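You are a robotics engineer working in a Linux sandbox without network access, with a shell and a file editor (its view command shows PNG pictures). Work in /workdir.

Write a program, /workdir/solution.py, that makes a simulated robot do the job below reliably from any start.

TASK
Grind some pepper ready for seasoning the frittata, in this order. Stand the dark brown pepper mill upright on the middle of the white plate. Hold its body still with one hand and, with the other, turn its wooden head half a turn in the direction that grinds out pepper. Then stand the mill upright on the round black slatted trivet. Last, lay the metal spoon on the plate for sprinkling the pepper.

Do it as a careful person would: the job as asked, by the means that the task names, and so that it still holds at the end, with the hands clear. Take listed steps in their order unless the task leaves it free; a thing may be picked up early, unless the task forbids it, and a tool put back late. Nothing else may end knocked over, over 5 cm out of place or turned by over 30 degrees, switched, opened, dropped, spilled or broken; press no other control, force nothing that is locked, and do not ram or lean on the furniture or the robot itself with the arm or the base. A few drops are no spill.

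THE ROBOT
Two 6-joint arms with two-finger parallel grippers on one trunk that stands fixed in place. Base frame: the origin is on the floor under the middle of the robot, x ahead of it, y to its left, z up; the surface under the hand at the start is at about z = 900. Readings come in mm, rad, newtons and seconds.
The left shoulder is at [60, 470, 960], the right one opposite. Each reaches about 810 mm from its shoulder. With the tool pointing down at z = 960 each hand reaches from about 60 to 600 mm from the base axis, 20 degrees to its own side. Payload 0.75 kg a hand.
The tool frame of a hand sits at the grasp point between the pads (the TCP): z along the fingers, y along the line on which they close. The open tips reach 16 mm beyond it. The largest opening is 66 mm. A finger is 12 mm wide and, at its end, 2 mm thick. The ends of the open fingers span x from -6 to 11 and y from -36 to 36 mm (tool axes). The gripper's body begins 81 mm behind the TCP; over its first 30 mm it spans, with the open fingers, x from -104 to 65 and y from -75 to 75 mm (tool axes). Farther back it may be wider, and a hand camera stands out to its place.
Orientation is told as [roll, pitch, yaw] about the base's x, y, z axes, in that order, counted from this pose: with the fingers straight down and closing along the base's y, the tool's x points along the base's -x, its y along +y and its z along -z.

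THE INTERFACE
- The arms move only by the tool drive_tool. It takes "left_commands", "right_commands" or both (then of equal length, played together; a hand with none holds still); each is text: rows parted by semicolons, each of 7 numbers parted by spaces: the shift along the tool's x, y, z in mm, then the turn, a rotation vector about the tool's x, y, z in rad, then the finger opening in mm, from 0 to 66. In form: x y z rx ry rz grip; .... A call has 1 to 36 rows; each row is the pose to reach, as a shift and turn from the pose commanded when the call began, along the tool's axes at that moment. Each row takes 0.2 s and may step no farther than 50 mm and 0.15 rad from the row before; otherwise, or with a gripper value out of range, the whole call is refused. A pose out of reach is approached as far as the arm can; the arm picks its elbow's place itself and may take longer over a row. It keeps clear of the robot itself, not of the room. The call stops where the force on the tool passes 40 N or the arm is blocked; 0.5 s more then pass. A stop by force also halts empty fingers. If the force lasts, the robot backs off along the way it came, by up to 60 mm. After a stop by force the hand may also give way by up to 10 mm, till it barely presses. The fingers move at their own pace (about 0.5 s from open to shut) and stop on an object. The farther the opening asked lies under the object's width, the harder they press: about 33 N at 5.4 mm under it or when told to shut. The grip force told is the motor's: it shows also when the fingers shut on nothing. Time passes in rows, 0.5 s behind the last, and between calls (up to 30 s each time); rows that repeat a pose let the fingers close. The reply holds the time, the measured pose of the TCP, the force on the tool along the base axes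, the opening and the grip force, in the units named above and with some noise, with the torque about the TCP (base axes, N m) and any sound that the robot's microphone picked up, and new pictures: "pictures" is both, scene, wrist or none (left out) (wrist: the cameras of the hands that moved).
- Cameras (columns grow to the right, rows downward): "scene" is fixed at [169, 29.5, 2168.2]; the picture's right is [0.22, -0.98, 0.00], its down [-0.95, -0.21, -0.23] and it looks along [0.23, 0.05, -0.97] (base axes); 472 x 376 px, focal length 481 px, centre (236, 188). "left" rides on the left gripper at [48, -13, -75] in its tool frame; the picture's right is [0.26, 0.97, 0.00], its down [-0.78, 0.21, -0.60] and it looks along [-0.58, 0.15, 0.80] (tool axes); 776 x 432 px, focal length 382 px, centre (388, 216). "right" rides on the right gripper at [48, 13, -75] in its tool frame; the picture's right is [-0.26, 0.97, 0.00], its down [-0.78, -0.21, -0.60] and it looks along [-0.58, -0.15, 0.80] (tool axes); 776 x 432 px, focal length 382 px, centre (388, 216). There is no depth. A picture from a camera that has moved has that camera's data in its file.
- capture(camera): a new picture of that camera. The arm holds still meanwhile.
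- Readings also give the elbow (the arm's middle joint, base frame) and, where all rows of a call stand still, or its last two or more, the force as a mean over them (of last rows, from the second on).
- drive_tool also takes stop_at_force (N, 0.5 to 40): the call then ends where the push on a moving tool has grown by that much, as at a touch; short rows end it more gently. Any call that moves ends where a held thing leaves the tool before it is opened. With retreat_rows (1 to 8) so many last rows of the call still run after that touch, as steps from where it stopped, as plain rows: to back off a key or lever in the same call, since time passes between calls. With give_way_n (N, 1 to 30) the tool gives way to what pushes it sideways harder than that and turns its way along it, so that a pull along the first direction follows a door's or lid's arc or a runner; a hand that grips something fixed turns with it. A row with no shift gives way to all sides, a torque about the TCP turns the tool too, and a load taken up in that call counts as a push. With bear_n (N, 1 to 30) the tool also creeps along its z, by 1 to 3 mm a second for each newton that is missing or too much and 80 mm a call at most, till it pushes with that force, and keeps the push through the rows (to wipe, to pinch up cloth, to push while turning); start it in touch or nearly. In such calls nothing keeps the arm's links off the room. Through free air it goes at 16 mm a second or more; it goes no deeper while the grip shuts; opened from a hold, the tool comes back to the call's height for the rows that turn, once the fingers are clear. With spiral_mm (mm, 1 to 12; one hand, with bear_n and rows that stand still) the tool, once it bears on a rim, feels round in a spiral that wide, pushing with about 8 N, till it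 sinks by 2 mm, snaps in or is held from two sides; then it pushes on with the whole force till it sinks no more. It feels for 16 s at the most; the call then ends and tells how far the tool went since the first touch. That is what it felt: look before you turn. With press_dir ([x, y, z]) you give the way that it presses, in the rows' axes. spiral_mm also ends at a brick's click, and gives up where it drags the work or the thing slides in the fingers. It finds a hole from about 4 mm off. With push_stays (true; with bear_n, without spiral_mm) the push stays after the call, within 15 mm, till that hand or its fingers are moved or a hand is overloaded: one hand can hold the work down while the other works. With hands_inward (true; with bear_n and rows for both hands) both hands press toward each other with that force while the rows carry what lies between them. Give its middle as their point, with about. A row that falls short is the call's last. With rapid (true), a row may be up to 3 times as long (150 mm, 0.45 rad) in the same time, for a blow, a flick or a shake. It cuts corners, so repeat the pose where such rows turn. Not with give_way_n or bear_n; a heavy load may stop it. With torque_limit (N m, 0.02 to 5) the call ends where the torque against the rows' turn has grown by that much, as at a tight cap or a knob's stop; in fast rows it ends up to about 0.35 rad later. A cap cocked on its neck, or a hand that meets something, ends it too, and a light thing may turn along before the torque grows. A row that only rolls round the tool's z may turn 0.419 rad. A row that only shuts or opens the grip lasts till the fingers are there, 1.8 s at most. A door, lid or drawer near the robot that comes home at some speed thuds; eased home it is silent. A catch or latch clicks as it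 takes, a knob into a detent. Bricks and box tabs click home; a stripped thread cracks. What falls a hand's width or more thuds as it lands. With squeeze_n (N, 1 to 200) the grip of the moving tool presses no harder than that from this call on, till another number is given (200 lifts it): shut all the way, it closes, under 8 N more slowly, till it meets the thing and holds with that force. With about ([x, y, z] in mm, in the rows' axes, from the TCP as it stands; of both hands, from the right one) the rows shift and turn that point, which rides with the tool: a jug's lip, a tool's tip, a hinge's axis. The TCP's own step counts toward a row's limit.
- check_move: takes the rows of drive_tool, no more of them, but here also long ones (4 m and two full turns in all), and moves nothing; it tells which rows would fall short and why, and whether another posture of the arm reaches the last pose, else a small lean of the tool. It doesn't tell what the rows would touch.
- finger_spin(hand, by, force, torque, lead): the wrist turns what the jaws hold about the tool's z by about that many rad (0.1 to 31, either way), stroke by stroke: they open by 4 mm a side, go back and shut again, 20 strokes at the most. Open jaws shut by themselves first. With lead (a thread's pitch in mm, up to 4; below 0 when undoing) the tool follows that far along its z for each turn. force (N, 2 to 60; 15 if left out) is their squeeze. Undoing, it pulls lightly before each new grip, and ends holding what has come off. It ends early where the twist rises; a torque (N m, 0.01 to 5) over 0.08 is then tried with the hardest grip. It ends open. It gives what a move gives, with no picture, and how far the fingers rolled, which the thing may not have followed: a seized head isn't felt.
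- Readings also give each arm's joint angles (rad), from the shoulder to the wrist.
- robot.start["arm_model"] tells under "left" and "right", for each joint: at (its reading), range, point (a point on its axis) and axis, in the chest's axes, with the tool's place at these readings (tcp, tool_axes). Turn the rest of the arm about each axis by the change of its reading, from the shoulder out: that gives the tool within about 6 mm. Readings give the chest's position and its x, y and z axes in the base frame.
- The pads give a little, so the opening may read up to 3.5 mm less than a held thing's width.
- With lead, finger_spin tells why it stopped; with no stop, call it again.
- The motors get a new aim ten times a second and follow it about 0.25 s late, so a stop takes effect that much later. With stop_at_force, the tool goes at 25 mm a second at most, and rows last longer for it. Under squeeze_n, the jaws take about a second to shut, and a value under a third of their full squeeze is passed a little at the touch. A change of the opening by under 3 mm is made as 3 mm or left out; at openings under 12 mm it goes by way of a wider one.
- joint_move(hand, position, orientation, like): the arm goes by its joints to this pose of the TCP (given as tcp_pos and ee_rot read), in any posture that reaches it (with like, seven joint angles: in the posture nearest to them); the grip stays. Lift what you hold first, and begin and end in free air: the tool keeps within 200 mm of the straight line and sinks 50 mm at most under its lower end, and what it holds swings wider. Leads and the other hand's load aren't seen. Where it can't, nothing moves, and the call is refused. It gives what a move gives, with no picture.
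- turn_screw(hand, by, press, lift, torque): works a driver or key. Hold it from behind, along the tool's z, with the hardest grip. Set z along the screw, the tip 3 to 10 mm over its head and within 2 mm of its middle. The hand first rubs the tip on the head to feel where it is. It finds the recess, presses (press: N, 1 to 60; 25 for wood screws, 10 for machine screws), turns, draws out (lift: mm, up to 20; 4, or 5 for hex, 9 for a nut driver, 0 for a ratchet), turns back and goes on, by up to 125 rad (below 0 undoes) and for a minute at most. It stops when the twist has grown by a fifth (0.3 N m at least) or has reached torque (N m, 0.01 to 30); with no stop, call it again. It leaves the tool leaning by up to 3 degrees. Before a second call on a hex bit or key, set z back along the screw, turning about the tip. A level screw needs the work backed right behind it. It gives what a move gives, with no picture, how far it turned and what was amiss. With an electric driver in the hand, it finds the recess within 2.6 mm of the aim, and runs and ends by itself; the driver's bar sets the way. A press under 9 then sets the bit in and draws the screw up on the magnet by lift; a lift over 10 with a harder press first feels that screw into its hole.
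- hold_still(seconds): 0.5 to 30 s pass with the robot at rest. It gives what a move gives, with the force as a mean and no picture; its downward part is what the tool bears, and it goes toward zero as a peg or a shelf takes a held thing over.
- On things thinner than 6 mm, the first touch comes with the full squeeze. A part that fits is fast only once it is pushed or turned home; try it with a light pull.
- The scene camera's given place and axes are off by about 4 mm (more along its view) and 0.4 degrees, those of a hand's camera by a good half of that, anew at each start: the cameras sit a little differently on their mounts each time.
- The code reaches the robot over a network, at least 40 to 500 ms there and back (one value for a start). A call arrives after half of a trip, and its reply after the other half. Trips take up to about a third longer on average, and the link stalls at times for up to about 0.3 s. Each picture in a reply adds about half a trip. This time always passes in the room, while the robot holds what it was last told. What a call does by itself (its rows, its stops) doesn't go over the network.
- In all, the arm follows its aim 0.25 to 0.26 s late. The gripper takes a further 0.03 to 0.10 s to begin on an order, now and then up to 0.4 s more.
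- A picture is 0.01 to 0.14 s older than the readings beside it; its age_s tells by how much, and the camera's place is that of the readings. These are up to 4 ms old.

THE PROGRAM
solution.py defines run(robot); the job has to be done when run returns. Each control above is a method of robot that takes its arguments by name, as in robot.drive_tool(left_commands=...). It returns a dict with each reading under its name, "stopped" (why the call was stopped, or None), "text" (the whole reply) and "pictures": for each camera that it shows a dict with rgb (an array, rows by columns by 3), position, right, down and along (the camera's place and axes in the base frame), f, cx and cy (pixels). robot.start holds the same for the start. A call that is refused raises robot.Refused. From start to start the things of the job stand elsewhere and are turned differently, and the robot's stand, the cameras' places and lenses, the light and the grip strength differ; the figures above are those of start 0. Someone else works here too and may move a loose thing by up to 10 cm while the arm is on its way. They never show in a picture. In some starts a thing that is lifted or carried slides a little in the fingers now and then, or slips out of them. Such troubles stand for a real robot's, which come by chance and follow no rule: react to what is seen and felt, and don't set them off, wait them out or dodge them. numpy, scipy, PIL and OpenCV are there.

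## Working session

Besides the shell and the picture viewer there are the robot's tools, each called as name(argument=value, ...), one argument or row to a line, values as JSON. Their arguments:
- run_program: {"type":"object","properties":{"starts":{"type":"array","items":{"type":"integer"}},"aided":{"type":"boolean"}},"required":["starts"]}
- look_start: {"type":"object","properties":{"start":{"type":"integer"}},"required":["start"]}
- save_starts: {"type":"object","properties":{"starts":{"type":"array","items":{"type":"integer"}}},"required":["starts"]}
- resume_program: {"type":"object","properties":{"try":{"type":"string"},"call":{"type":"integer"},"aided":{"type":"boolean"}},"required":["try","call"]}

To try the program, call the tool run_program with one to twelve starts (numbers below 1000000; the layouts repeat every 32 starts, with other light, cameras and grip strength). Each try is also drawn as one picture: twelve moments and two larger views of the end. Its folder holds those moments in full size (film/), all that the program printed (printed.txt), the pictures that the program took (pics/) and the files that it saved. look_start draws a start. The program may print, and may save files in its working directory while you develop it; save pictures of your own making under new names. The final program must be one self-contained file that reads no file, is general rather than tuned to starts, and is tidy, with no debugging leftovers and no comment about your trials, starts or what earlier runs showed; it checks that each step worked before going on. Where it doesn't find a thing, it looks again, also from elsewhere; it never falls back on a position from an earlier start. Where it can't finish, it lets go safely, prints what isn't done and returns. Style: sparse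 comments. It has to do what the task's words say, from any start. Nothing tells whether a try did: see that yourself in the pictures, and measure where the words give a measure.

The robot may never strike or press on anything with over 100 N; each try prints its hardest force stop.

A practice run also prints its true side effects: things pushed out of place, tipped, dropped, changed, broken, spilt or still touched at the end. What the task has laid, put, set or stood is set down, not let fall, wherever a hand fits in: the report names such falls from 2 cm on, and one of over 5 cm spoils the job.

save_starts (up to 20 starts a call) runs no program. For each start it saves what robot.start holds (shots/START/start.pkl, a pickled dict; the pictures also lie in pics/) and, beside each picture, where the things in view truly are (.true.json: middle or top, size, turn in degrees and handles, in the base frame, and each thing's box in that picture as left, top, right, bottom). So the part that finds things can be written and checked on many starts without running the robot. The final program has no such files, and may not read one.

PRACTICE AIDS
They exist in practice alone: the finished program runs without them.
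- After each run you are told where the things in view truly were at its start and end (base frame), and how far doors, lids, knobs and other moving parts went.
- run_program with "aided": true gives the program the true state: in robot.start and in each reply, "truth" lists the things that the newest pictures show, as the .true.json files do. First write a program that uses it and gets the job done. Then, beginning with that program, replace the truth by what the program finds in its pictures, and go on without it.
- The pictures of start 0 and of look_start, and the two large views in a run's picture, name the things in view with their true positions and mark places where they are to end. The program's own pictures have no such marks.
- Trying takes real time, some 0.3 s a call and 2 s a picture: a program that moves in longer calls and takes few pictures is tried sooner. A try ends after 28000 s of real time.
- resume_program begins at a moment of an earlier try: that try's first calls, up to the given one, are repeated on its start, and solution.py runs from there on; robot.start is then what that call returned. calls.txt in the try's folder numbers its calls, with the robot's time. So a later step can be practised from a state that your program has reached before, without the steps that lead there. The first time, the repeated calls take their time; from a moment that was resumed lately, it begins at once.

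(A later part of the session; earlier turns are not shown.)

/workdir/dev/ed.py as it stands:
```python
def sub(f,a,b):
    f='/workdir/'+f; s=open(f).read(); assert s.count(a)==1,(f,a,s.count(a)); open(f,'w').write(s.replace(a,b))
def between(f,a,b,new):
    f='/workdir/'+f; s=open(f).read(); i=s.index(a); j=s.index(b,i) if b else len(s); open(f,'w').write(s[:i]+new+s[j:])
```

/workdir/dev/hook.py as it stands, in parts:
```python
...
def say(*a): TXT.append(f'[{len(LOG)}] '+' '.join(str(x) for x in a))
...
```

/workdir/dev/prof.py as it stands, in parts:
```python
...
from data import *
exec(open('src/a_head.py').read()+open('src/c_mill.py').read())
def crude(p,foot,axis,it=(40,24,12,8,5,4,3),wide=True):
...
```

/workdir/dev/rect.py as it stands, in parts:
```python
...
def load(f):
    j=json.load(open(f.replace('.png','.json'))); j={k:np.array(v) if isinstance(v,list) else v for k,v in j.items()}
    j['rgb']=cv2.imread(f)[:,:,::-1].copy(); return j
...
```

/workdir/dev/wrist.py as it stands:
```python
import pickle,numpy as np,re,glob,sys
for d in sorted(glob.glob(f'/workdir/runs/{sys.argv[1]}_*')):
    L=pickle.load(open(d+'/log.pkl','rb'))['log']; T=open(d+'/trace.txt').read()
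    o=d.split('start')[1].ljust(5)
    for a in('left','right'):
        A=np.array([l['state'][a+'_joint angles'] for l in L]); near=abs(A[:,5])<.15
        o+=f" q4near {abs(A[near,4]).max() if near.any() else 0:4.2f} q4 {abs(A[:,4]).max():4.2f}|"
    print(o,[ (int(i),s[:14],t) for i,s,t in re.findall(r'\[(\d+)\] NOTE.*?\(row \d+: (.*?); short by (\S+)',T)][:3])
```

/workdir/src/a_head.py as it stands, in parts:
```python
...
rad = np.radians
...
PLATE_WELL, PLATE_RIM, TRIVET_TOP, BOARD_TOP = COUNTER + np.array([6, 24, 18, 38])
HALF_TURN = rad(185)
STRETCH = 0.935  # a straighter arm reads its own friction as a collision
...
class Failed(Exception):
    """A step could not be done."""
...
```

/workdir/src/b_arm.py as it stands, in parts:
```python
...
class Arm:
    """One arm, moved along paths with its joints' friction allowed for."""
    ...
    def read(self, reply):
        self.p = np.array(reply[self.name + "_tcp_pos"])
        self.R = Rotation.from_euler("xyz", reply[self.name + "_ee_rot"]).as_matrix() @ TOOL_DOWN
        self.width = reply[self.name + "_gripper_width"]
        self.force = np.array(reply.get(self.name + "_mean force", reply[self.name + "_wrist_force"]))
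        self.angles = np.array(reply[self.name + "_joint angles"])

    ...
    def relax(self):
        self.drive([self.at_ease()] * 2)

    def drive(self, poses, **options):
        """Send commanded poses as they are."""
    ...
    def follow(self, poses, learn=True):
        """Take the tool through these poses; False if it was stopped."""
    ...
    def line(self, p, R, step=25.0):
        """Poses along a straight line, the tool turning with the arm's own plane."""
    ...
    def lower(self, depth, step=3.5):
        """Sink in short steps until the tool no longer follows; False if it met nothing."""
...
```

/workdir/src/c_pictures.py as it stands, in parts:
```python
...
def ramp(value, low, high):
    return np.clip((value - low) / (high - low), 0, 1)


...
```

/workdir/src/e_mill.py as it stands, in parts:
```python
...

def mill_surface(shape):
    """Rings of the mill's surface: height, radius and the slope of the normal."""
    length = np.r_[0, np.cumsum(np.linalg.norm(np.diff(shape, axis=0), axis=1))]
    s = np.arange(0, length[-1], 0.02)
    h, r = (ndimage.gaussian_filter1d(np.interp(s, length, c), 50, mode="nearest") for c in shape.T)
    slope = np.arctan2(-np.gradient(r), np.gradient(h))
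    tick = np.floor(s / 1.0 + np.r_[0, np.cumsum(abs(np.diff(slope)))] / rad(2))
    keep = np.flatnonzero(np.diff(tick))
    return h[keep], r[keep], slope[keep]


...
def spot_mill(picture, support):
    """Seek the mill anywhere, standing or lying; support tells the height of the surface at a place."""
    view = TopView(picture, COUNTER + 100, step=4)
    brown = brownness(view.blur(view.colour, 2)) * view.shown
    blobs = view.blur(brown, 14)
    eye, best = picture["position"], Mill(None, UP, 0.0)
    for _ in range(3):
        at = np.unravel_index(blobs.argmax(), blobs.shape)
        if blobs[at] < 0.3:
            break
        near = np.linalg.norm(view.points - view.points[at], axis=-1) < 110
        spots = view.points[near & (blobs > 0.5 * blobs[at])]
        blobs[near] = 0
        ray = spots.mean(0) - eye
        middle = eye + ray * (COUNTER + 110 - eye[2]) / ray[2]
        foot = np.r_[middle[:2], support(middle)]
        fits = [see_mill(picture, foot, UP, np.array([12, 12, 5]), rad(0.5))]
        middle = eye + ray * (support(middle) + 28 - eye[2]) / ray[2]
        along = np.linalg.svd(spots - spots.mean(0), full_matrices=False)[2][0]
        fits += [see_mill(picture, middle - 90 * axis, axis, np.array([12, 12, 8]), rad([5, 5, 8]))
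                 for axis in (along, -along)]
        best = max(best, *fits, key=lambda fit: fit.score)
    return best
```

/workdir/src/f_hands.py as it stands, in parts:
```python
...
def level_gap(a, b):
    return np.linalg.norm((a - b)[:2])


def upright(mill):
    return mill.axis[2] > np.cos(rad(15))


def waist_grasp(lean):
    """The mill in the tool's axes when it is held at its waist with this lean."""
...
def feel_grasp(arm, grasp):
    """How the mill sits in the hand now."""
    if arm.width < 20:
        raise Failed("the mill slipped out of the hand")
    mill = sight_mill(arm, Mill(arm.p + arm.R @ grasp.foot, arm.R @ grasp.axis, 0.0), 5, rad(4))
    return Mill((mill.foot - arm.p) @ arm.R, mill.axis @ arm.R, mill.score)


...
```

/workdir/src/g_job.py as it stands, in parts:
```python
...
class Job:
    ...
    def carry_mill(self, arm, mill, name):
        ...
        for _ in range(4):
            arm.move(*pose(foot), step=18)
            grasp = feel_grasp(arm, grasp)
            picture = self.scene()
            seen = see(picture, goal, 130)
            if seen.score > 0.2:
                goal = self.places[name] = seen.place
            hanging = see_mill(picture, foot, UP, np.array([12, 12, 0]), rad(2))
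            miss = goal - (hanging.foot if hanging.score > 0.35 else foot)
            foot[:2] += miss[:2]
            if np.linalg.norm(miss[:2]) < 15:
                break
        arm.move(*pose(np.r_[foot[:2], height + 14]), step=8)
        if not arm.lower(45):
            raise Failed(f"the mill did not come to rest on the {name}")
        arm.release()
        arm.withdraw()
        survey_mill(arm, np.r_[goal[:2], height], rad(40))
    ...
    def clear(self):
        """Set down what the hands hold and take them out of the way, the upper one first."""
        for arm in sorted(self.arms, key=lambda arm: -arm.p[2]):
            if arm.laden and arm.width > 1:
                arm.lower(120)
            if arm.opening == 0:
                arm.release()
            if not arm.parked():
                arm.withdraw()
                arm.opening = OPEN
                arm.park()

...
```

```bash
cd /workdir && for s in 28 30; do echo == $s; awk -F'[][]' '$2<=36' runs/021_start$s/trace.txt | grep -v "head\|nut\|spoon\|trivet" | awk '!/see_mill scene 0\.[34]/' | cut -c1-150; done; awk -F'[][]' '$2>=130 && $2<=138' runs/021_start28/trace.txt | grep "move\|lower"| cut -c1-150
```

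```text
== 28
[3]    TRUE pepper mill [592.0, 68.0, 1001.0] tilt 0 yaw -90.0
[3]    TRUE dinner plate [385.0, 50.0, 912.0] tilt 0 yaw -90.0
[3] see_plate 0.92 [375.7  46.6 924. ] 0
[3] see_mill scene 0.77 foot [583.4  66.9 935.7] d [-1.9  2.3 -2.3] axis [-0.2  0.1]
[4] move left [ 464.6  158.5 1053.1] err [ 0.2  0.6 -0.3] [ 0.   0.1 -0.2] lean 55 st 0.67 w 66.1 F [-11.   9.  -3.]
[5] see_mill wrist 0.75 foot [595.   65.3 943.1] d [11.6 -1.7  7.4] axis [-0.4  2.4]
[6] move left [ 555.    98.3 1047.4] err [ 2.  -0.5 -1.2] [-0.1 -0.1  0.2] lean 64 st 0.78 w 66.1 F [-14.  10.  -1.]
[7] see_mill wrist 0.79 foot [593.   63.  942.3] d [-2.  -2.3 -0.8] axis [-0.9  2.7]
[8] move left [ 591.7   66.8 1022.2] err [-2.4 -2.4  0.6] [ 0.4  0.2 -0.3] lean 64 st 0.84 w 66.1 F [-16.  14.  -3.]
[9] see_mill wrist 0.72 foot [593.3  63.  942.2] d [ 0.3  0.  -0.2] axis [-1.4  2.9]
[10] move left [ 591.3   67.  1022. ] err [ 0.6  0.6 -0.5] [0.3 0.2 0.2] lean 65 st 0.84 w 66.1 F [ 15. -13.   1.]
[11] see_mill wrist 0.66 foot [593.4  63.  942.6] d [ 0.2 -0.   0.4] axis [-1.4  2.9]
[12] grip left () w 38.8 [ 591.8   68.2 1022.2]
[14]    TRUE pepper mill [594.0, 71.0, 1002.0] tilt 1 yaw -89.0
[14] see_mill wrist 0.65 foot [594.3  65.2 942.9] d [0.5 0.6 0.6] axis [-1.   3.8]
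[14] feel_grasp waist [-0.4  2.6 -0.6] lean 61.7 side 1.3
[15] move left [ 591.7   68.2 1036.2] err [ -0.3  -0.9 -10.2] [ 0.5  0.8 -0.2] lean 65 st 0.84 w 38.8 F [ -2.   1. -12.]
[16] move left [ 560.3   61.6 1051.8] err [-3.3 -1.3 -7.4] [ 0.5  0.5 -0.2] lean 65 st 0.82 w 38.8 F [ 17. -14.  -3.]
[17]    TRUE pepper mill [559.0, 64.0, 1024.0] tilt 1 yaw -92.0
[17] see_mill wrist 0.63 foot [559.5  59.4 965.2] d [-0.   0.3  0.1] axis [-0.7  2.3]
[17] feel_grasp waist [-0.5  2.8 -0.6] lean 61.9 side 1.2
[18] move left [ 381.5   42.6 1039.9] err [-0.3  1.2 -0.8] [-0.1 -0.1  0.1] lean 65 st 0.64 w 38.8 F [ 11. -14.  -2.]
[19]    TRUE pepper mill [383.0, 46.0, 1019.0] tilt 0 yaw -105.0
[19] see_mill wrist 0.57 foot [383.7  41.2 959.7] d [-0.4  0.1 -0.3] axis [-0.8  3.6]
[19] feel_grasp waist [ 0.   2.6 -1.1] lean 61.6 side 1.3
[20] see_plate 0.83 [375.7  46.4 924. ] 0
[20] see_mill scene 0.58 foot [376.   45.6 954. ] d [ 0.3 -1.   0. ] axis [-1.  -0.3]
[21] move left [ 381.8   43.  1006.2] err [-1.6 -1.5  0.2] [-0.3 -0.2 -0.4] lean 64 st 0.62 w 38.8 F [ 2. -2.  6.]
[29] lower left True [381.   41.3 989.1] F [-2.  4. -1.] z [1039.1, 1006.4, 1003.6, 999.8, 996.5, 992.3, 989.5, 989.3, 989.3, 989.1]
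[31] move left [ 353.5   75.6 1012. ] err [ 1.3 -1.9  5.8] [-0.3 -0.7  0.2] lean 64 st 0.56 w 65.5 F [  9. -12.  -4.]
[32] move left [ 329.3  107.9 1043.4] err [0.8 1.  2.3] [-0.2 -0.1  0.1] lean 65 st 0.52 w 65.5 F [  9. -12.  -2.]
[33] move left [ 288.8  163.1 1062.3] err [-1.9 -0.4 -0.7] [-0.3 -0.3  0.2] lean 40 st 0.59 w 65.5 F [ 0. -2. -9.]
[34]    TRUE pepper mill [384.0, 45.0, 969.0] tilt 0 yaw -105.0
[34] see_mill wrist 0.70 foot [387.9  40.9 909.5] d [12.2 -5.5  3.5] axis [0.4 1.4]
[35] see_plate 0.92 [375.7  46.6 924. ] 0
[35] see_mill scene 0.59 foot [375.8  42.7 903.9] d [-3.4 -1.3 -2.1] axis [-0.2 -0.1]
[36] move left [ 301.9  142.8 1107.8] err [0.4 1.  3.1] [-0.5 -0.2  0.1] lean 20 st 0.79 w 65.5 F [ -8.  10. -10.]
== 30
[3]    TRUE pepper mill [592.0, 68.0, 1001.0] tilt 0 yaw -90.0
[3]    TRUE dinner plate [356.0, 40.0, 912.0] tilt 0 yaw -178.0
[3] see_plate 0.90 [353.   31.9 924. ] 0
[3] see_mill scene 0.71 foot [589.9  62.2 936.3] d [ 0.8 13.2 -1.7] axis [-0.1  0.3]
[4] move left [ 471.1  153.7 1053.6] err [ 0.   0.3 -0. ] [ 0.1 -0.1  0. ] lean 55 st 0.68 w 66.0 F [-9.  9. -2.]
[5] see_mill wrist 0.70 foot [597.4  69.  925.9] d [  7.4   6.8 -10.4] axis [-0.  -2.1]
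[6] move left [ 559.    94.8 1032.7] err [ 1.4 -0.1 -0.4] [-0.   0.2  0.1] lean 61 st 0.79 w 66.0 F [-13.   8.  -2.]
[7] see_mill wrist 0.78 foot [593.9  69.9 929.7] d [-3.5  0.9  3.9] axis [ 0.2 -2.4]
[8] move left [ 594.2   66.5 1009.7] err [-1.5 -0.6 -1. ] [ 0.2  0.2 -0.2] lean 60 st 0.85 w 66.0 F [-15.  11.  -2.]
[9] see_mill wrist 0.82 foot [595.9  68.4 933.3] d [ 2.1 -1.5  3.6] axis [-0.3 -2.2]
[10] move left [ 595.5   65.3 1013.2] err [2.1 0.3 0.5] [-0.2 -0.2  0.1] lean 61 st 0.86 w 66.0 F [-15.  10.  -1.]
[11] see_mill wrist 0.84 foot [596.2  67.9 933.3] d [ 0.3 -0.4 -0. ] axis [-0.6 -2. ]
[12] grip left () w 38.6 [ 597.7   64.7 1013.8]
[14]    TRUE pepper mill [593.0, 69.0, 1001.0] tilt 0 yaw -90.0
[14] see_mill wrist 0.75 foot [596.1  69.9 933. ] d [-2.7  2.3 -0.7] axis [ 0.4 -2.4]
[14] feel_grasp waist [ 1.5  0.7 -1.3] lean 63.2 side 0.5
[15] move left [ 597.6   64.7 1027.6] err [-1.   0.9 -9.7] [0.7 0.7 0.1] lean 61 st 0.87 w 38.6 F [ -0.  -1. -11.]
[16] move left [ 566.7   59.3 1043.9] err [ 0.2  0.1 -6.7] [0.2 0.6 0.1] lean 62 st 0.84 w 38.6 F [ 18. -13.  -2.]
[17]    TRUE pepper mill [563.0, 64.0, 1025.0] tilt 0 yaw -91.0
[17] see_mill wrist 0.72 foot [564.2  65.5 955.1] d [-1.8  1.2 -1.5] axis [ 1.  -2.6]
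[17] feel_grasp waist [ 3.1  0.9 -1.2] lean 64.2 side 0.8
[18] move left [ 359.6   30.2 1033.2] err [-1.9  0.3  0.1] [-0.  -0.1 -0.2] lean 63 st 0.64 w 38.6 F [  9. -14.  -3.]
[19]    TRUE pepper mill [358.0, 35.0, 1022.0] tilt 2 yaw -108.0
[19] see_mill wrist 0.68 foot [359.   34.7 951.1] d [-0.  -0.8  0. ] axis [-1.4 -1.3]
[19] feel_grasp waist [ 3.1  0.6 -1.2] lean 63.8 side 0.9
[20] see_plate 0.84 [353.1  31.8 924. ] 0
[21] move left [365.8  31.5 999.1] err [ 1.4  0.6 -2.3] [0.2 0.1 0.2] lean 63 st 0.63 w 38.6 F [ 1. -1.  5.]
[28] lower left True [368.5  31.7 982. ] F [-0.  3. -1.] z [1033.3, 1033.3, 996.8, 993.2, 989.8, 987.0, 983.5, 982.3, 982.2, 982.0]
[30] move left [ 343.6   66.3 1007.1] err [-0.1  0.1  2.6] [-0.4 -0.3  0.1] lean 63 st 0.57 w 66.0 F [  9. -11.  -4.]
[31] move left [ 319.3  100.8 1036.1] err [-1.  -1.3  1.3] [-0.1 -0.2 -0.4] lean 64 st 0.53 w 66.0 F [  7. -11.  -2.]
[32] move left [ 272.2  152.8 1062.3] err [-2.3  1.   4.6] [-0.  -0.1 -0.2] lean 40 st 0.59 w 66.0 F [ 2. -1. -8.]
[33]    TRUE pepper mill [368.0, 37.0, 969.0] tilt 0 yaw -105.0
[33] see_mill wrist 0.65 foot [376.1  48.1 894. ] d [ 22.9  16.3 -12. ] axis [ 0.1 -3.2]
[34] see_plate 0.79 [353.3  31.5 924. ] 0
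[34] see_mill scene 0.73 foot [365.7  29.3 905. ] d [ 1.9 -3.5 -1. ] axis [-0.   0.2]
[35] move left [ 294.8  131.5 1108.8] err [-0.7  0.9  1.8] [-0.3 -0.2 -0. ] lean 20 st 0.79 w 66.0 F [-7.  9. -8.]
[36] see_mill wrist 0.60 foot [376.3  53.7 900.5] d [10.6 24.4 -4.5] axis [-0.1 -2.9]
[136] lower right True [ 312.5 -238.6  919.5] F [-11.  -9.   7.] z [937.1, 937.1, 931.6, 928.0, 923.6, 920.6, 919.4, 919.3, 919.3, 919.5]
[138] move right [ 315.5 -240.2  963. ] err [-0.7  0.9  0.8] [ 0.  -0.   0.1] lean 25 st 0.53 w 6.6 F [  2.   2. -11.]
```

```bash
cd /workdir && for s in 28 29; do echo == $s; awk -F'[][]' '$2>=36 && $2<=75' runs/021_start$s/trace.txt | grep -v "head\|nut\|spoon\|trivet" | grep "right\|TRUE\|grip" | cut -c1-150; done; grep "^\[20\]" runs/021_start30/trace.txt; grep -h "TRUE pepper mill \[" runs/021_start22/trace.txt | tr '\n' ';' | sed 's/TRUE pepper mill//g'; python3 - <<'E'
import pickle
L=pickle.load(open('/workdir/runs/021_start28/log.pkl','rb'))['log']
for i in range(128,138): print(i,L[i]['state']['right_tcp_pos'],L[i]['state']['right_wrist_force'])
E
```

```text
== 28
[38] move right [ 297.2  -85.  1021.3] err [ 0.  -0.1  0.7] [ 0.4 -0.1 -0.1] lean 55 st 0.56 w 66.1 F [ -6. -11.  -1.]
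[40] move right [353.6  11.8 998.5] err [-0.8  1.7 -0.6] [-0.   0.2  0.2] lean 80 st 0.62 w 66.1 F [ -6. -11.   4.]
[42] move right [377.4  58.7 991.8] err [-0.8  0.4 -0.9] [-0.   0.4  0.1] lean 79 st 0.70 w 66.1 F [ -6. -13.   2.]
[44] move right [378.7  57.2 992.4] err [ 0.2 -1.5 -2.6] [-0.2  0.2  0. ] lean 80 st 0.70 w 66.1 F [ 7. 13. -3.]
[46] grip right () w 36.8 [379.5  54.9 990.1]
[48]    TRUE pepper mill [389.0, 41.0, 969.0] tilt 0 yaw -106.0
[51]    TRUE pepper mill [389.0, 40.0, 969.0] tilt 0 yaw -106.0
[56] grip left () w 51.1 [ 388.8   37.5 1062. ]
[63]    TRUE pepper mill [389.0, 40.0, 970.0] tilt 1 yaw -107.0
[64] grip left () w 51.8 [ 386.4   37.9 1064.4]
[72] grip left () w 51.1 [ 386.9   36.6 1063.8]
== 29
[37] move right [378.7   1.1 984.2] err [ 0.3  0.5 -0.8] [ 0.2 -0.1  0.3] lean 78 st 0.63 w 66.0 F [ -8. -11.   4.]
[39] move right [414.6  47.2 976.4] err [ 0.4  0.1 -1.3] [ 0.3  0.1 -0. ] lean 78 st 0.72 w 66.0 F [-10. -12.   2.]
[41] move right [411.   47.3 980.3] err [ 0.3 -2.  -8.4] [-1.1  0.6 -0.2] lean 77 st 0.72 w 66.0 F [10. 13. -8.]
[43] move right [411.   47.3 980.8] err [-0.3  0.1  0.5] [0.  0.1 0.2] lean 78 st 0.72 w 66.0 F [ 2.  2. -8.]
[45] grip right () w 37.8 [411.1  47.5 983.3]
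[47]    TRUE pepper mill [393.0, 55.0, 970.0] tilt 0 yaw -103.0
[50]    TRUE pepper mill [393.0, 54.0, 969.0] tilt 0 yaw -103.0
[57] grip left () w 50.7 [ 389.    42.9 1063.8]
[64]    TRUE pepper mill [394.0, 53.0, 970.0] tilt 2 yaw -103.0
[67] grip left () w 50.7 [ 387.4   40.7 1066. ]
[74]    TRUE pepper mill [394.0, 53.0, 971.0] tilt 3 yaw -102.0
[75] grip left () w 50.4 [ 387.4   39.3 1065.5]
[20] see_plate 0.84 [353.1  31.8 924. ] 0
[20] see_mill scene 0.44 foot [347.2  30.9 954. ] d [-5.8 -1.   0. ] axis [1.8 0.1]
[3]     [592.0, 68.0, 1001.0] tilt 0 yaw -90.0;[15]     [561.0, 67.0, 1025.0] tilt 0 yaw -91.0;[17]     [383.0, 51.0, 1018.0] tilt 0 yaw -105.0;[30]     [381.0, 50.0, 969.0] tilt 0 yaw -105.0;[46]     [379.0, 51.0, 969.0] tilt 0 yaw -104.0;[49]     [379.0, 51.0, 970.0] tilt 0 yaw -104.0;[59]     [379.0, 52.0, 970.0] tilt 1 yaw -104.0;[61]     [379.0, 51.0, 970.0] tilt 1 yaw -104.0;[71]     [378.0, 52.0, 970.0] tilt 2 yaw -104.0;[86]     [382.0, 54.0, 969.0] tilt 0 yaw -104.0;[98]     [370.0, 85.0, 1004.0] tilt 7 yaw -105.0;[100]     [311.0, 333.0, 1013.0] tilt 9 yaw -83.0;[111]     [306.0, 343.0, 981.0] tilt 0 yaw -78.0;128 [311.4, -239.5, 931.6] [0.3, 2.0, 7.5]
129 [311.5, -238.9, 928.0] [-0.6, 0.3, 7.6]
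130 [311.7, -238.8, 923.6] [0.4, 1.4, 6.4]
131 [311.9, -238.9, 920.6] [0.1, 0.7, 6.9]
132 [312.4, -238.5, 919.4] [-3.0, -0.7, 18.4]
133 [312.7, -238.5, 919.3] [-8.9, -6.8, 23.5]
134 [312.9, -238.4, 919.3] [-11.1, -8.6, 33.5]
135 [312.5, -238.6, 919.5] [-10.6, -9.0, 7.4]
136 [315.5, -240.2, 919.0] [-4.4, -8.5, 7.1]
137 [314.8, -239.3, 963.8] [2.7, 1.3, -10.3]
```

```bash
cd /workdir && cat > dev/hang.py <<'E'
import pickle,numpy as np,re,glob,sys
np.set_printoptions(precision=1,suppress=True)
V=lambda s:np.array(s.split(),float)
rows=[]
for d in sorted(sum((glob.glob(f'/workdir/runs/{r}_*') for r in sys.argv[1:]),[])):
    L=pickle.load(open(d+'/log.pkl','rb'))['log']; T=open(d+'/trace.txt').read()
    tr=lambda n,a,b:[np.array(t['centre']) for l in L[a:b] for t in l['truth'] if t['name']==n and 'centre' in t]
    for m in re.finditer(r'\[(\d+)\] feel_grasp.*\n(?:.*TRUE.*\n)*\[(\d+)\] see_(plate|trivet) (\S+) \[(.*?)\].*\n(?:\[\d+\] see_mill scene (\S+) foot \[(.*?)\])?',T):
        i=int(m[2]); name={'plate':'dinner plate','trivet':'trivet'}[m[3]]
        g=tr(name,0,i)[-1]; h=tr('pepper mill',0,i)[-1]
        j=int(re.search(r'\[(\d+)\] lower',T[m.end():])[1]); e=tr('pepper mill',j,j+12)
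        s=float(m[6] or 0); miss=V(m[5])-V(m[7]) if m[6] else np.zeros(3)
        rows.append((m[3]=='plate',s,*(g-h)[:2],*miss[:2],*((g-e[0])[:2] if e else (np.nan,)*2)))
A=np.array(rows)
for k in(1,0):
  for lo,hi in((0,.35),(.35,.5),(.5,.6),(.6,1)):
    B=A[(A[:,0]==k)&(A[:,1]>=lo)&(A[:,1]<hi)]
    if len(B): print('plate' if k else 'trivet',lo,len(B),'rms after gain 0,.5,1:',[round(float(np.sqrt(((B[:,2:4]-g*B[:,4:6])**2).sum(1).mean())),1) for g in(0,.5,1)],'final',np.sqrt(np.nanmean((B[:,6:]**2).sum(1))).round(1),'mean',np.nanmean(B[:,6:],0))
E
python3 dev/hang.py 015 016 021
```

```text
plate 0.35 3 rms after gain 0,.5,1: [5.5, 4.8, 5.5] final 8.6 mean [-6.  3.]
plate 0.5 8 rms after gain 0,.5,1: [4.2, 3.8, 4.2] final 5.3 mean [-1.1  3.5]
plate 0.6 13 rms after gain 0,.5,1: [5.0, 3.4, 3.6] final 5.6 mean [-2.1  2.2]
trivet 0.5 1 rms after gain 0,.5,1: [3.2, 0.4, 3.1] final 2.2 mean [-1.  2.]
trivet 0.6 23 rms after gain 0,.5,1: [6.3, 4.0, 3.5] final 4.9 mean [ 0.1 -1.1]
```

```bash
cd /workdir && cat > /tmp/e3.py <<'E'
exec(open('/workdir/dev/ed.py').read())
sub('src/a_head.py','rad(185)','rad(186)')
sub('src/g_job.py','''            miss = goal - (hanging.foot if hanging.score > 0.35 else foot)
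''','''            miss = goal - foot - ramp(hanging.score, 0.35, 0.7) * (hanging.foot - foot)
''')
sub('src/g_job.py','''            if arm.laden and arm.width > 1:
                arm.lower(120)
''','''            if arm.laden:
                arm.relax()
                if arm.width > 1:
                    arm.lower(120)
''')
sub('src/e_mill.py','''        best = max(best, *fits, key=lambda fit: fit.score)
''','''        best = max(best, *fits, key=lambda fit: fit.score * (1 if upright(fit) else 0.85))
''')
sub('src/f_hands.py','''def upright(mill):
    return mill.axis[2] > np.cos(rad(15))


''','')
sub('src/e_mill.py','''def mill_surface(shape):''','''def upright(mill):
    return mill.axis[2] > np.cos(rad(15))


def mill_surface(shape):''')
E
python3 /tmp/e3.py; cat > dev/x_slip.py <<'E'
_mv=Arm.move; DROPS={'mill':0,'spoon':0}
def _slipmove(s,p,R,step=25.0):
    what='mill' if s.width>20 else 'spoon'
    rng=np.random.default_rng(int(abs(s.robot.start['pictures']['scene']['position'][0])*100)+(what=='mill'))
    nth=1 if what=='spoon' else rng.integers(1,3)
    if s.laden and step==18 and level_gap(p,s.p)>100:
        DROPS[what]+=1
        if DROPS[what]==nth:
            poses=s.line(p,R,step); k=max(1,int(len(poses)*rng.uniform(.1,.95)))
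            s.follow(poses[:k]); s.opening=min(66,s.width+25); s.drive([s.command]*2); s.opening=0.0; s.drive([s.command]*2)
            say('DROPPED',what,k,len(poses),s.p,s.width); raise Failed('dropped '+what)
    return _mv(s,p,R,step)
Arm.move=_slipmove
E
./mk.sh hook x_slip
```

```text
(no output)
```

run_program(
  starts=[32,35,37,41,44,51],
  aided=true,
)

```text
start 32: the program ran to its end; ended at 324 s after 218 calls; force stops 0; side effects: none; picture: runs/022_start32/film.png
truly, at the start (base frame, mm): pepper mill middle [592.0, 68.0, 1001.0], turned -90.0 degrees; dinner plate middle [356.0, 43.0, 912.0], turned 77.0 degrees; pepper mill head middle [592.0, 68.0, 1090.0], turned to 0.0 degrees (shut 0.0, open 360.0); trivet top [425.0, 410.0, 918.0], turned 134.0 degrees; spoon middle [346.0, -273.0, 909.0], turned 67.0 degrees; trivet middle [425.0, 410.0, 909.0], turned 134.0 degrees; salt mill head middle [630.0, -510.0, 1052.0], turned to 0.0 degrees (shut 0.0, open 360.0); oven temperature dial middle [219.0, 530.0, 796.0], turned to 0.0 degrees (shut 0.0, open 260.0); salt mill middle [630.0, -510.0, 963.0], turned -90.0 degrees; back left burner knob middle [598.0, 308.0, 917.0], turned to 0.0 degrees (shut 0.0, open 180.0)
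truly, at the end (base frame, mm): pepper mill middle [427.0, 406.0, 981.0], turned -26.0 degrees; dinner plate middle [356.0, 43.0, 912.0], turned 77.0 degrees; pepper mill head middle [427.0, 406.0, 1070.0], turned to 179.6 degrees (shut 0.0, open 360.0); trivet top [425.0, 410.0, 918.0], turned 134.0 degrees; spoon middle [356.0, 35.0, 921.0], turned 63.0 degrees; pepper mill nut middle [427.0, 406.0, 1102.0], turned to 0.0 degrees (shut 0.0, open 180.0); trivet middle [425.0, 410.0, 909.0], turned 134.0 degrees; salt mill nut middle [630.0, -510.0, 1084.0], turned to 0.0 degrees (shut 0.0, open 180.0); salt mill head middle [630.0, -510.0, 1052.0], turned to 0.0 degrees (shut 0.0, open 360.0); oven temperature dial middle [219.0, 530.0, 796.0], turned to 0.0 degrees (shut 0.0, open 260.0); salt mill middle [630.0, -510.0, 963.0], turned -90.0 degrees; back left burner knob middle [598.0, 308.0, 917.0], turned to 0.0 degrees (shut 0.0, open 180.0)
truly, parts that move: pepper mill head turns from 0 (shut) to 360 (open) degrees: 0 at the start, -0.2 to 179.6 on the way, 179.6 at the end; salt mill head turns from 0 (shut) to 360 (open) degrees: 0 at the start, 0 to 0 on the way, 0 at the end; oven temperature dial turns from 0 (shut) to 260 (open) degrees: 0 at the start, 0 to 0 on the way, 0 at the end; back left burner knob turns from 0 (shut) to 180 (open) degrees: 0 at the start, 0 to 0 on the way, 0 at the end; front left burner knob turns from 0 (shut) to 180 (open) degrees: 0 at the start, 0 to 0 on the way, 0 at the end; top drawer unit drawer slides from 0 (shut) to 475 (open) mm: 0 at the start, 0 to 0 on the way, 0 at the end; back middle burner knob turns from 0 (shut) to 180 (open) degrees: 0 at the start, 0 to 0 on the way, 0 at the end; pepper mill nut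 turns from 0 (shut) to 180 (open) degrees: 0 at the start, 0 to 0 on the way, 0 at the end
Setback: dropped mill.
Setback: dropped spoon.
Done.

start 35: the program ran to its end; ended at 322 s after 206 calls; force stops 0; side effects: none; picture: runs/022_start35/film.png
truly, at the start (base frame, mm): pepper mill middle [592.0, -132.0, 1001.0], turned -90.0 degrees; dinner plate middle [358.0, -212.0, 912.0], turned 90.0 degrees; pepper mill head middle [592.0, -132.0, 1090.0], turned to 0.0 degrees (shut 0.0, open 360.0); trivet top [450.0, 115.0, 918.0], turned -176.0 degrees; spoon middle [362.0, -430.0, 909.0], turned -19.0 degrees; salt mill head middle [630.0, -710.0, 1052.0], turned to 0.0 degrees (shut 0.0, open 360.0); oven mode dial middle [219.0, 670.0, 796.0], turned to 0.0 degrees (shut 0.0, open 270.0); table fork middle [679.0, -348.0, 1028.0], turned 63.0 degrees; courgette slice middle [638.0, -253.0, 984.0], turned -23.0 degrees; courgette slice middle [664.0, -283.0, 984.0], turned 156.0 degrees; pepper mill nut middle [592.0, -132.0, 1122.0], turned to 0.0 degrees (shut 0.0, open 180.0); front middle burner cap middle [675.0, 550.0, 924.0], turned -90.0 degrees
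truly, at the end (base frame, mm): pepper mill middle [442.0, 113.0, 981.0], turned 151.0 degrees; dinner plate middle [354.0, -207.0, 912.0], turned 91.0 degrees; pepper mill head middle [442.0, 113.0, 1070.0], turned to 183.9 degrees (shut 0.0, open 360.0); trivet top [450.0, 115.0, 918.0], turned -177.0 degrees; spoon middle [349.0, -215.0, 921.0], turned 43.0 degrees; pepper mill nut middle [442.0, 113.0, 1102.0], turned to 0.0 degrees (shut 0.0, open 180.0); salt mill head middle [630.0, -710.0, 1052.0], turned to 0.0 degrees (shut 0.0, open 360.0); table fork middle [679.0, -348.0, 1028.0], turned 63.0 degrees
truly, parts that move: pepper mill head turns from 0 (shut) to 360 (open) degrees: 0 at the start, 0 to 184 on the way, 183.9 at the end; salt mill head turns from 0 (shut) to 360 (open) degrees: 0 at the start, 0 to 0 on the way, 0 at the end; oven mode dial turns from 0 (shut) to 270 (open) degrees: 0 at the start, 0 to 0 on the way, 0 at the end; pepper mill nut turns from 0 (shut) to 180 (open) degrees: 0 at the start, 0 to 0 on the way, 0 at the end; back left burner knob turns from 0 (shut) to 180 (open) degrees: 0 at the start, 0 to 0 on the way, 0 at the end; front left burner knob turns from 0 (shut) to 180 (open) degrees: 0 at the start, 0 to 0 on the way, 0 at the end; back middle burner knob turns from 0 (shut) to 180 (open) degrees: 0 at the start, 0 to 0 on the way, 0 at the end; front middle burner knob turns from 0 (shut) to 180 (open) degrees: 0 at the start, 0 to 0 on the way, 0 at the end
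Setback: dropped mill.
Setback: dropped spoon.
Done.

start 37: the program ran to its end; ended at 429 s after 236 calls; force stops 0; side effects: spoon was let fall 3 cm into its place; picture: runs/022_start37/film.png
truly, at the start (base frame, mm): pepper mill middle [592.0, 68.0, 1001.0], turned -90.0 degrees; dinner plate middle [371.0, 34.0, 912.0], turned -8.0 degrees; pepper mill head middle [592.0, 68.0, 1090.0], turned to 0.0 degrees (shut 0.0, open 360.0); trivet top [380.0, 341.0, 918.0], turned -129.0 degrees; spoon middle [399.0, -264.0, 909.0], turned 130.0 degrees; trivet middle [380.0, 341.0, 909.0], turned -129.0 degrees; salt mill head middle [630.0, -510.0, 1052.0], turned to 0.0 degrees (shut 0.0, open 360.0); oven temperature dial middle [219.0, 530.0, 796.0], turned to 0.0 degrees (shut 0.0, open 260.0); salt mill middle [630.0, -510.0, 963.0], turned -90.0 degrees; back left burner knob middle [598.0, 308.0, 917.0], turned to 0.0 degrees (shut 0.0, open 180.0)
truly, at the end (base frame, mm): pepper mill middle [378.0, 346.0, 981.0], turned -118.0 degrees; dinner plate middle [371.0, 35.0, 912.0], turned -9.0 degrees; pepper mill head middle [378.0, 346.0, 1070.0], turned to 187.3 degrees (shut 0.0, open 360.0); trivet top [380.0, 341.0, 918.0], turned -129.0 degrees; spoon middle [372.0, -35.0, 925.0], turned -145.0 degrees; pepper mill nut middle [378.0, 346.0, 1102.0], turned to 0.0 degrees (shut 0.0, open 180.0); trivet middle [380.0, 341.0, 909.0], turned -129.0 degrees; salt mill nut middle [630.0, -510.0, 1084.0], turned to 0.0 degrees (shut 0.0, open 180.0); salt mill head middle [630.0, -510.0, 1052.0], turned to 0.0 degrees (shut 0.0, open 360.0); oven temperature dial middle [219.0, 530.0, 796.0], turned to 0.0 degrees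 (shut 0.0, open 260.0); salt mill middle [630.0, -510.0, 963.0], turned -90.0 degrees; back left burner knob middle [598.0, 308.0, 917.0], turned to 0.0 degrees (shut 0.0, open 180.0)
truly, parts that move: pepper mill head turns from 0 (shut) to 360 (open) degrees: 0 at the start, -0.4 to 187.3 on the way, 187.3 at the end; salt mill head turns from 0 (shut) to 360 (open) degrees: 0 at the start, 0 to 0 on the way, 0 at the end; oven temperature dial turns from 0 (shut) to 260 (open) degrees: 0 at the start, 0 to 0 on the way, 0 at the end; back left burner knob turns from 0 (shut) to 180 (open) degrees: 0 at the start, 0 to 0 on the way, 0 at the end; front left burner knob turns from 0 (shut) to 180 (open) degrees: 0 at the start, 0 to 0 on the way, 0 at the end; top drawer unit drawer slides from 0 (shut) to 475 (open) mm: 0 at the start, 0 to 0 on the way, 0 at the end; back middle burner knob turns from 0 (shut) to 180 (open) degrees: 0 at the start, 0 to 0 on the way, 0 at the end; pepper mill nut turns from 0 (shut) to 180 (open) degrees: 0 at the start, 0 to 0 on the way, 0 at the end
Setback: dropped mill.
Setback: the left arm stopped: stopped in row 9 (left hand): the held thing left the tool; the commanded pose is now the measured one.
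Setback: dropped spoon.
Setback: the spoon is not where it was.
Setback: the spoon is not where it was.
Setback: the spoon is not where it was.
Setback: the spoon is not where it was.
Not done: laying the spoon on the plate; checking that the mill still stands on the trivet; taking the hands away.

start 41: the program ran to its end; ended at 393 s after 218 calls; force stops 0; side effects: none; picture: runs/022_start41/film.png
truly, at the start (base frame, mm): pepper mill middle [592.0, 168.0, 1001.0], turned -90.0 degrees; dinner plate middle [385.0, 150.0, 912.0], turned -90.0 degrees; pepper mill head middle [592.0, 168.0, 1090.0], turned to 0.0 degrees (shut 0.0, open 360.0); trivet top [303.0, 401.0, 918.0], turned 5.0 degrees; spoon middle [417.0, -182.0, 909.0], turned 149.0 degrees; trivet middle [303.0, 401.0, 909.0], turned 5.0 degrees; salt mill nut middle [630.0, -410.0, 1084.0], turned to 0.0 degrees (shut 0.0, open 180.0); salt mill head middle [630.0, -410.0, 1052.0], turned to 0.0 degrees (shut 0.0, open 360.0); back left burner knob middle [598.0, 408.0, 917.0], turned to 0.0 degrees (shut 0.0, open 180.0); salt mill middle [630.0, -410.0, 963.0], turned -90.0 degrees; pepper mill nut middle [592.0, 168.0, 1122.0], turned to 0.0 degrees (shut 0.0, open 180.0); front left burner knob middle [658.0, 408.0, 917.0], turned to 0.0 degrees (shut 0.0, open 180.0)
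truly, at the end (base frame, mm): pepper mill middle [305.0, 397.0, 981.0], turned -65.0 degrees; dinner plate middle [386.0, 151.0, 912.0], turned -90.0 degrees; pepper mill head middle [305.0, 397.0, 1070.0], turned to 186.8 degrees (shut 0.0, open 360.0); trivet top [303.0, 401.0, 918.0], turned 5.0 degrees; spoon middle [390.0, 144.0, 922.0], turned -116.0 degrees; pepper mill nut middle [305.0, 397.0, 1102.0], turned to 0.0 degrees (shut 0.0, open 180.0); trivet middle [303.0, 401.0, 909.0], turned 5.0 degrees; salt mill nut middle [630.0, -410.0, 1084.0], turned to 0.0 degrees (shut 0.0, open 180.0); salt mill head middle [630.0, -410.0, 1052.0], turned to 0.0 degrees (shut 0.0, open 360.0); salt mill middle [630.0, -410.0, 963.0], turned -90.0 degrees; back left burner knob middle [598.0, 408.0, 917.0], turned to 0.0 degrees (shut 0.0, open 180.0)
truly, parts that move: pepper mill head turns from 0 (shut) to 360 (open) degrees: 0 at the start, -0.1 to 186.8 on the way, 186.8 at the end; salt mill nut turns from 0 (shut) to 180 (open) degrees: 0 at the start, 0 to 0 on the way, 0 at the end; salt mill head turns from 0 (shut) to 360 (open) degrees: 0 at the start, 0 to 0 on the way, 0 at the end; back left burner knob turns from 0 (shut) to 180 (open) degrees: 0 at the start, 0 to 0 on the way, 0 at the end; pepper mill nut turns from 0 (shut) to 180 (open) degrees: 0 at the start, 0 to 0 on the way, 0 at the end; front left burner knob turns from 0 (shut) to 180 (open) degrees: 0 at the start, 0 to 0 on the way, 0 at the end; top drawer unit drawer slides from 0 (shut) to 475 (open) mm: 0 at the start, 0 to 0 on the way, 0 at the end; oven temperature dial turns from 0 (shut) to 260 (open) degrees: 0 at the start, 0 to 0 on the way, 0 at the end
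Setback: dropped mill.
Setback: dropped spoon.
Done.

start 44: the program ran to its end; ended at 478 s after 243 calls; force stops 0; side effects: spoon was let fall 4 cm into its place; picture: runs/022_start44/film.png
truly, at the start (base frame, mm): pepper mill middle [592.0, 68.0, 1001.0], turned -90.0 degrees; dinner plate middle [385.0, 50.0, 912.0], turned -90.0 degrees; pepper mill head middle [592.0, 68.0, 1090.0], turned to 0.0 degrees (shut 0.0, open 360.0); trivet top [450.0, 316.0, 918.0], turned -7.0 degrees; spoon middle [414.0, -207.0, 909.0], turned -49.0 degrees; trivet middle [450.0, 316.0, 909.0], turned -7.0 degrees; salt mill head middle [630.0, -510.0, 1052.0], turned to 0.0 degrees (shut 0.0, open 360.0); oven temperature dial middle [219.0, 530.0, 796.0], turned to 0.0 degrees (shut 0.0, open 260.0); salt mill middle [630.0, -510.0, 963.0], turned -90.0 degrees; back left burner knob middle [598.0, 308.0, 917.0], turned to 0.0 degrees (shut 0.0, open 180.0)
truly, at the end (base frame, mm): pepper mill middle [452.0, 316.0, 981.0], turned -74.0 degrees; dinner plate middle [385.0, 50.0, 912.0], turned -90.0 degrees; pepper mill head middle [452.0, 316.0, 1070.0], turned to 183.0 degrees (shut 0.0, open 360.0); spoon middle [407.0, -116.0, 909.0], turned -21.0 degrees; pepper mill nut middle [452.0, 316.0, 1102.0], turned to 0.0 degrees (shut 0.0, open 180.0); trivet middle [450.0, 316.0, 909.0], turned -7.0 degrees; salt mill nut middle [630.0, -510.0, 1084.0], turned to 0.0 degrees (shut 0.0, open 180.0); salt mill head middle [630.0, -510.0, 1052.0], turned to 0.0 degrees (shut 0.0, open 360.0); oven temperature dial middle [219.0, 530.0, 796.0], turned to 0.0 degrees (shut 0.0, open 260.0); salt mill middle [630.0, -510.0, 963.0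], turned -90.0 degrees; back left burner knob middle [598.0, 308.0, 917.0], turned to 0.0 degrees (shut 0.0, open 180.0)
truly, parts that move: pepper mill head turns from 0 (shut) to 360 (open) degrees: 0 at the start, 0 to 183 on the way, 183 at the end; salt mill head turns from 0 (shut) to 360 (open) degrees: 0 at the start, 0 to 0 on the way, 0 at the end; oven temperature dial turns from 0 (shut) to 260 (open) degrees: 0 at the start, 0 to 0 on the way, 0 at the end; back left burner knob turns from 0 (shut) to 180 (open) degrees: 0 at the start, 0 to 0 on the way, 0 at the end; pepper mill nut turns from 0 (shut) to 180 (open) degrees: 0 at the start, 0 to 0 on the way, 0 at the end; front left burner knob turns from 0 (shut) to 180 (open) degrees: 0 at the start, 0 to 0 on the way, 0 at the end; top drawer unit drawer slides from 0 (shut) to 475 (open) mm: 0 at the start, 0 to 0 on the way, 0 at the end; salt mill nut turns from 0 (shut) to 180 (open) degrees: 0 at the start, 0 to 0 on the way, 0 at the end
Setback: dropped mill.
Setback: dropped spoon.
Setback: the spoon is not where it was.
Setback: the spoon is not where it was.
Setback: the spoon is not where it was.
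  return _methods._mean(a, axis=axis, dtype=dtype,
  ret = um.true_divide(
Setback: the spoon was not found.
Not done: laying the spoon on the plate; checking that the mill still stands on the trivet; taking the hands away.

start 51: the program ran to its end; ended at 94 s after 55 calls; force stops 0; side effects: none; picture: runs/022_start51/film.png
truly, at the start (base frame, mm): pepper mill middle [592.0, -132.0, 1001.0], turned -90.0 degrees; dinner plate middle [385.0, -150.0, 912.0], turned -90.0 degrees; pepper mill head middle [592.0, -132.0, 1090.0], turned to 0.0 degrees (shut 0.0, open 360.0); trivet top [363.0, 224.0, 918.0], turned -174.0 degrees; spoon middle [386.0, -437.0, 909.0], turned 46.0 degrees; trivet middle [363.0, 224.0, 909.0], turned -174.0 degrees; oven temperature dial middle [219.0, 330.0, 796.0], turned to 0.0 degrees (shut 0.0, open 260.0); salt mill head middle [630.0, -710.0, 1052.0], turned to 0.0 degrees (shut 0.0, open 360.0); table fork middle [679.0, -348.0, 1028.0], turned 63.0 degrees; courgette slice middle [664.0, -283.0, 984.0], turned 156.0 degrees; front middle burner cap middle [675.0, 550.0, 924.0], turned -90.0 degrees
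truly, at the end (base frame, mm): pepper mill middle [437.0, -148.0, 974.0], turned -67.0 degrees; dinner plate middle [385.0, -150.0, 912.0], turned -90.0 degrees; pepper mill head middle [417.0, -148.0, 1061.0], turned to 5.3 degrees (shut 0.0, open 360.0); trivet top [363.0, 224.0, 918.0], turned -174.0 degrees; spoon middle [386.0, -437.0, 909.0], turned 46.0 degrees; trivet middle [363.0, 224.0, 909.0], turned -174.0 degrees; oven temperature dial middle [219.0, 330.0, 796.0], turned to 0.0 degrees (shut 0.0, open 260.0); salt mill head middle [630.0, -710.0, 1052.0], turned to 0.0 degrees (shut 0.0, open 360.0); table fork middle [679.0, -348.0, 1028.0], turned 63.0 degrees; front middle burner cap middle [675.0, 550.0, 924.0], turned -90.0 degrees
truly, parts that move: pepper mill head turns from 0 (shut) to 360 (open) degrees: 0 at the start, 0 to 5.6 on the way, 5.3 at the end; oven temperature dial turns from 0 (shut) to 260 (open) degrees: 0 at the start, 0 to 0 on the way, 0 at the end; salt mill head turns from 0 (shut) to 360 (open) degrees: 0 at the start, 0 to 0 on the way, 0 at the end; pepper mill nut turns from 0 (shut) to 180 (open) degrees: 0 at the start, 0 to 0 on the way, 0 at the end; top drawer unit drawer slides from 0 (shut) to 475 (open) mm: 0 at the start, 0 to 0 on the way, 0 at the end
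Setback: dropped mill.
Setback: the mill is not where it was.
Setback: the mill is not where it was.
Setback: the mill is not where it was.
Setback: the mill is not where it was.
Not done: grinding pepper over the plate; standing the mill on the trivet; laying the spoon on the plate; checking that the mill still stands on the trivet; taking the hands away.
```

```bash
cd /workdir && python3 dev/summ.py 022 | cut -c1-330; grep DROPPED runs/022*/trace.txt
```

```text
  32 off  5.. 6 yaw  6 tilt 3/79 F 30@203 tw 61/62/62 mill 0.52 spoon 0.46 err 9@17 w 4.8/7.0 stilt 18 notes 1 | 108:dropped mill ; 181:dropped spoon
  35 off  7.. 9 yaw  2 tilt 1/84 F 27@40 tw 61/62/62 mill 0.54 spoon 0.49 err 11@13 w 4.8/2.1 stilt 16 notes 0 | 103:dropped mill ; 166:dropped spoon
  37 off  8.. 9 yaw  1 tilt 1/89 F 30@58 tw 61/62/62 mill 0.57 spoon 0.20 err 9@15 w 5.2 stilt 12 notes 0 | 20:dropped mill ; 43:the left arm stopped: stopped in row 9 ; 196:dropped spoon ; 207:the spoon is not where it was ; 216:the spoon is not where it was ; 225:the spoon is not where it was ; 232:the spoon is not where it wa
  41 off  4.. 7 yaw  1 tilt 1/85 F 30@201 tw 61/62/63 mill 0.43 spoon 0.66 err 10@15 w 6.1/6.1 stilt 9 notes 0 | 104:dropped mill ; 176:dropped spoon
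  44 off  4.. 4 yaw  1 tilt 1/2 F 26@102 tw 62/62/62 mill 0.50 spoon 0.26 err 11@15 w 4.7 stilt 2 notes 0 | 20:dropped mill ; 175:dropped spoon ; 193:the spoon is not where it was ; 209:the spoon is not where it was ; 225:the spoon is not where it was ; 243:the spoon was not found
  51 F 22@14 tw  mill 0.09 spoon 0.00 err 10@13 w  stilt 0 notes 0 | 18:dropped mill ; 30:the mill is not where it was ; 37:the mill is not where it was ; 44:the mill is not where it was ; 51:the mill is not where it was
runs/022_start32/trace.txt:[108] DROPPED mill 14 20 [ 406.9  308.4 1032.4] 48.6
runs/022_start32/trace.txt:[181] DROPPED spoon 4 18 [ 352.3 -205.3  962.2] 0.0
runs/022_start35/trace.txt:[103] DROPPED mill 6 17 [ 395.6  -71.3 1045. ] 0.0
runs/022_start35/trace.txt:[166] DROPPED spoon 9 13 [ 348.7 -274.2  969.2] 0.0
runs/022_start37/trace.txt:[20] DROPPED mill 1 11 [ 537.7   55.7 1052.9] 42.0
runs/022_start37/trace.txt:[196] DROPPED spoon 14 19 [373.7 -53.5 964. ] 0.0
runs/022_start41/trace.txt:[104] DROPPED mill 5 14 [ 336.8  259.7 1038.4] 0.0
runs/022_start41/trace.txt:[176] DROPPED spoon 8 23 [407.  -79.3 958.6] 0.0
runs/022_start44/trace.txt:[20] DROPPED mill 8 11 [ 435.6   49.1 1033.6] 49.1
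runs/022_start44/trace.txt:[175] DROPPED spoon 6 21 [ 402.9 -132.2  963.7] 0.0
runs/022_start51/trace.txt:[18] DROPPED mill 6 10 [ 453.9 -136.5 1041. ] 42.0
```

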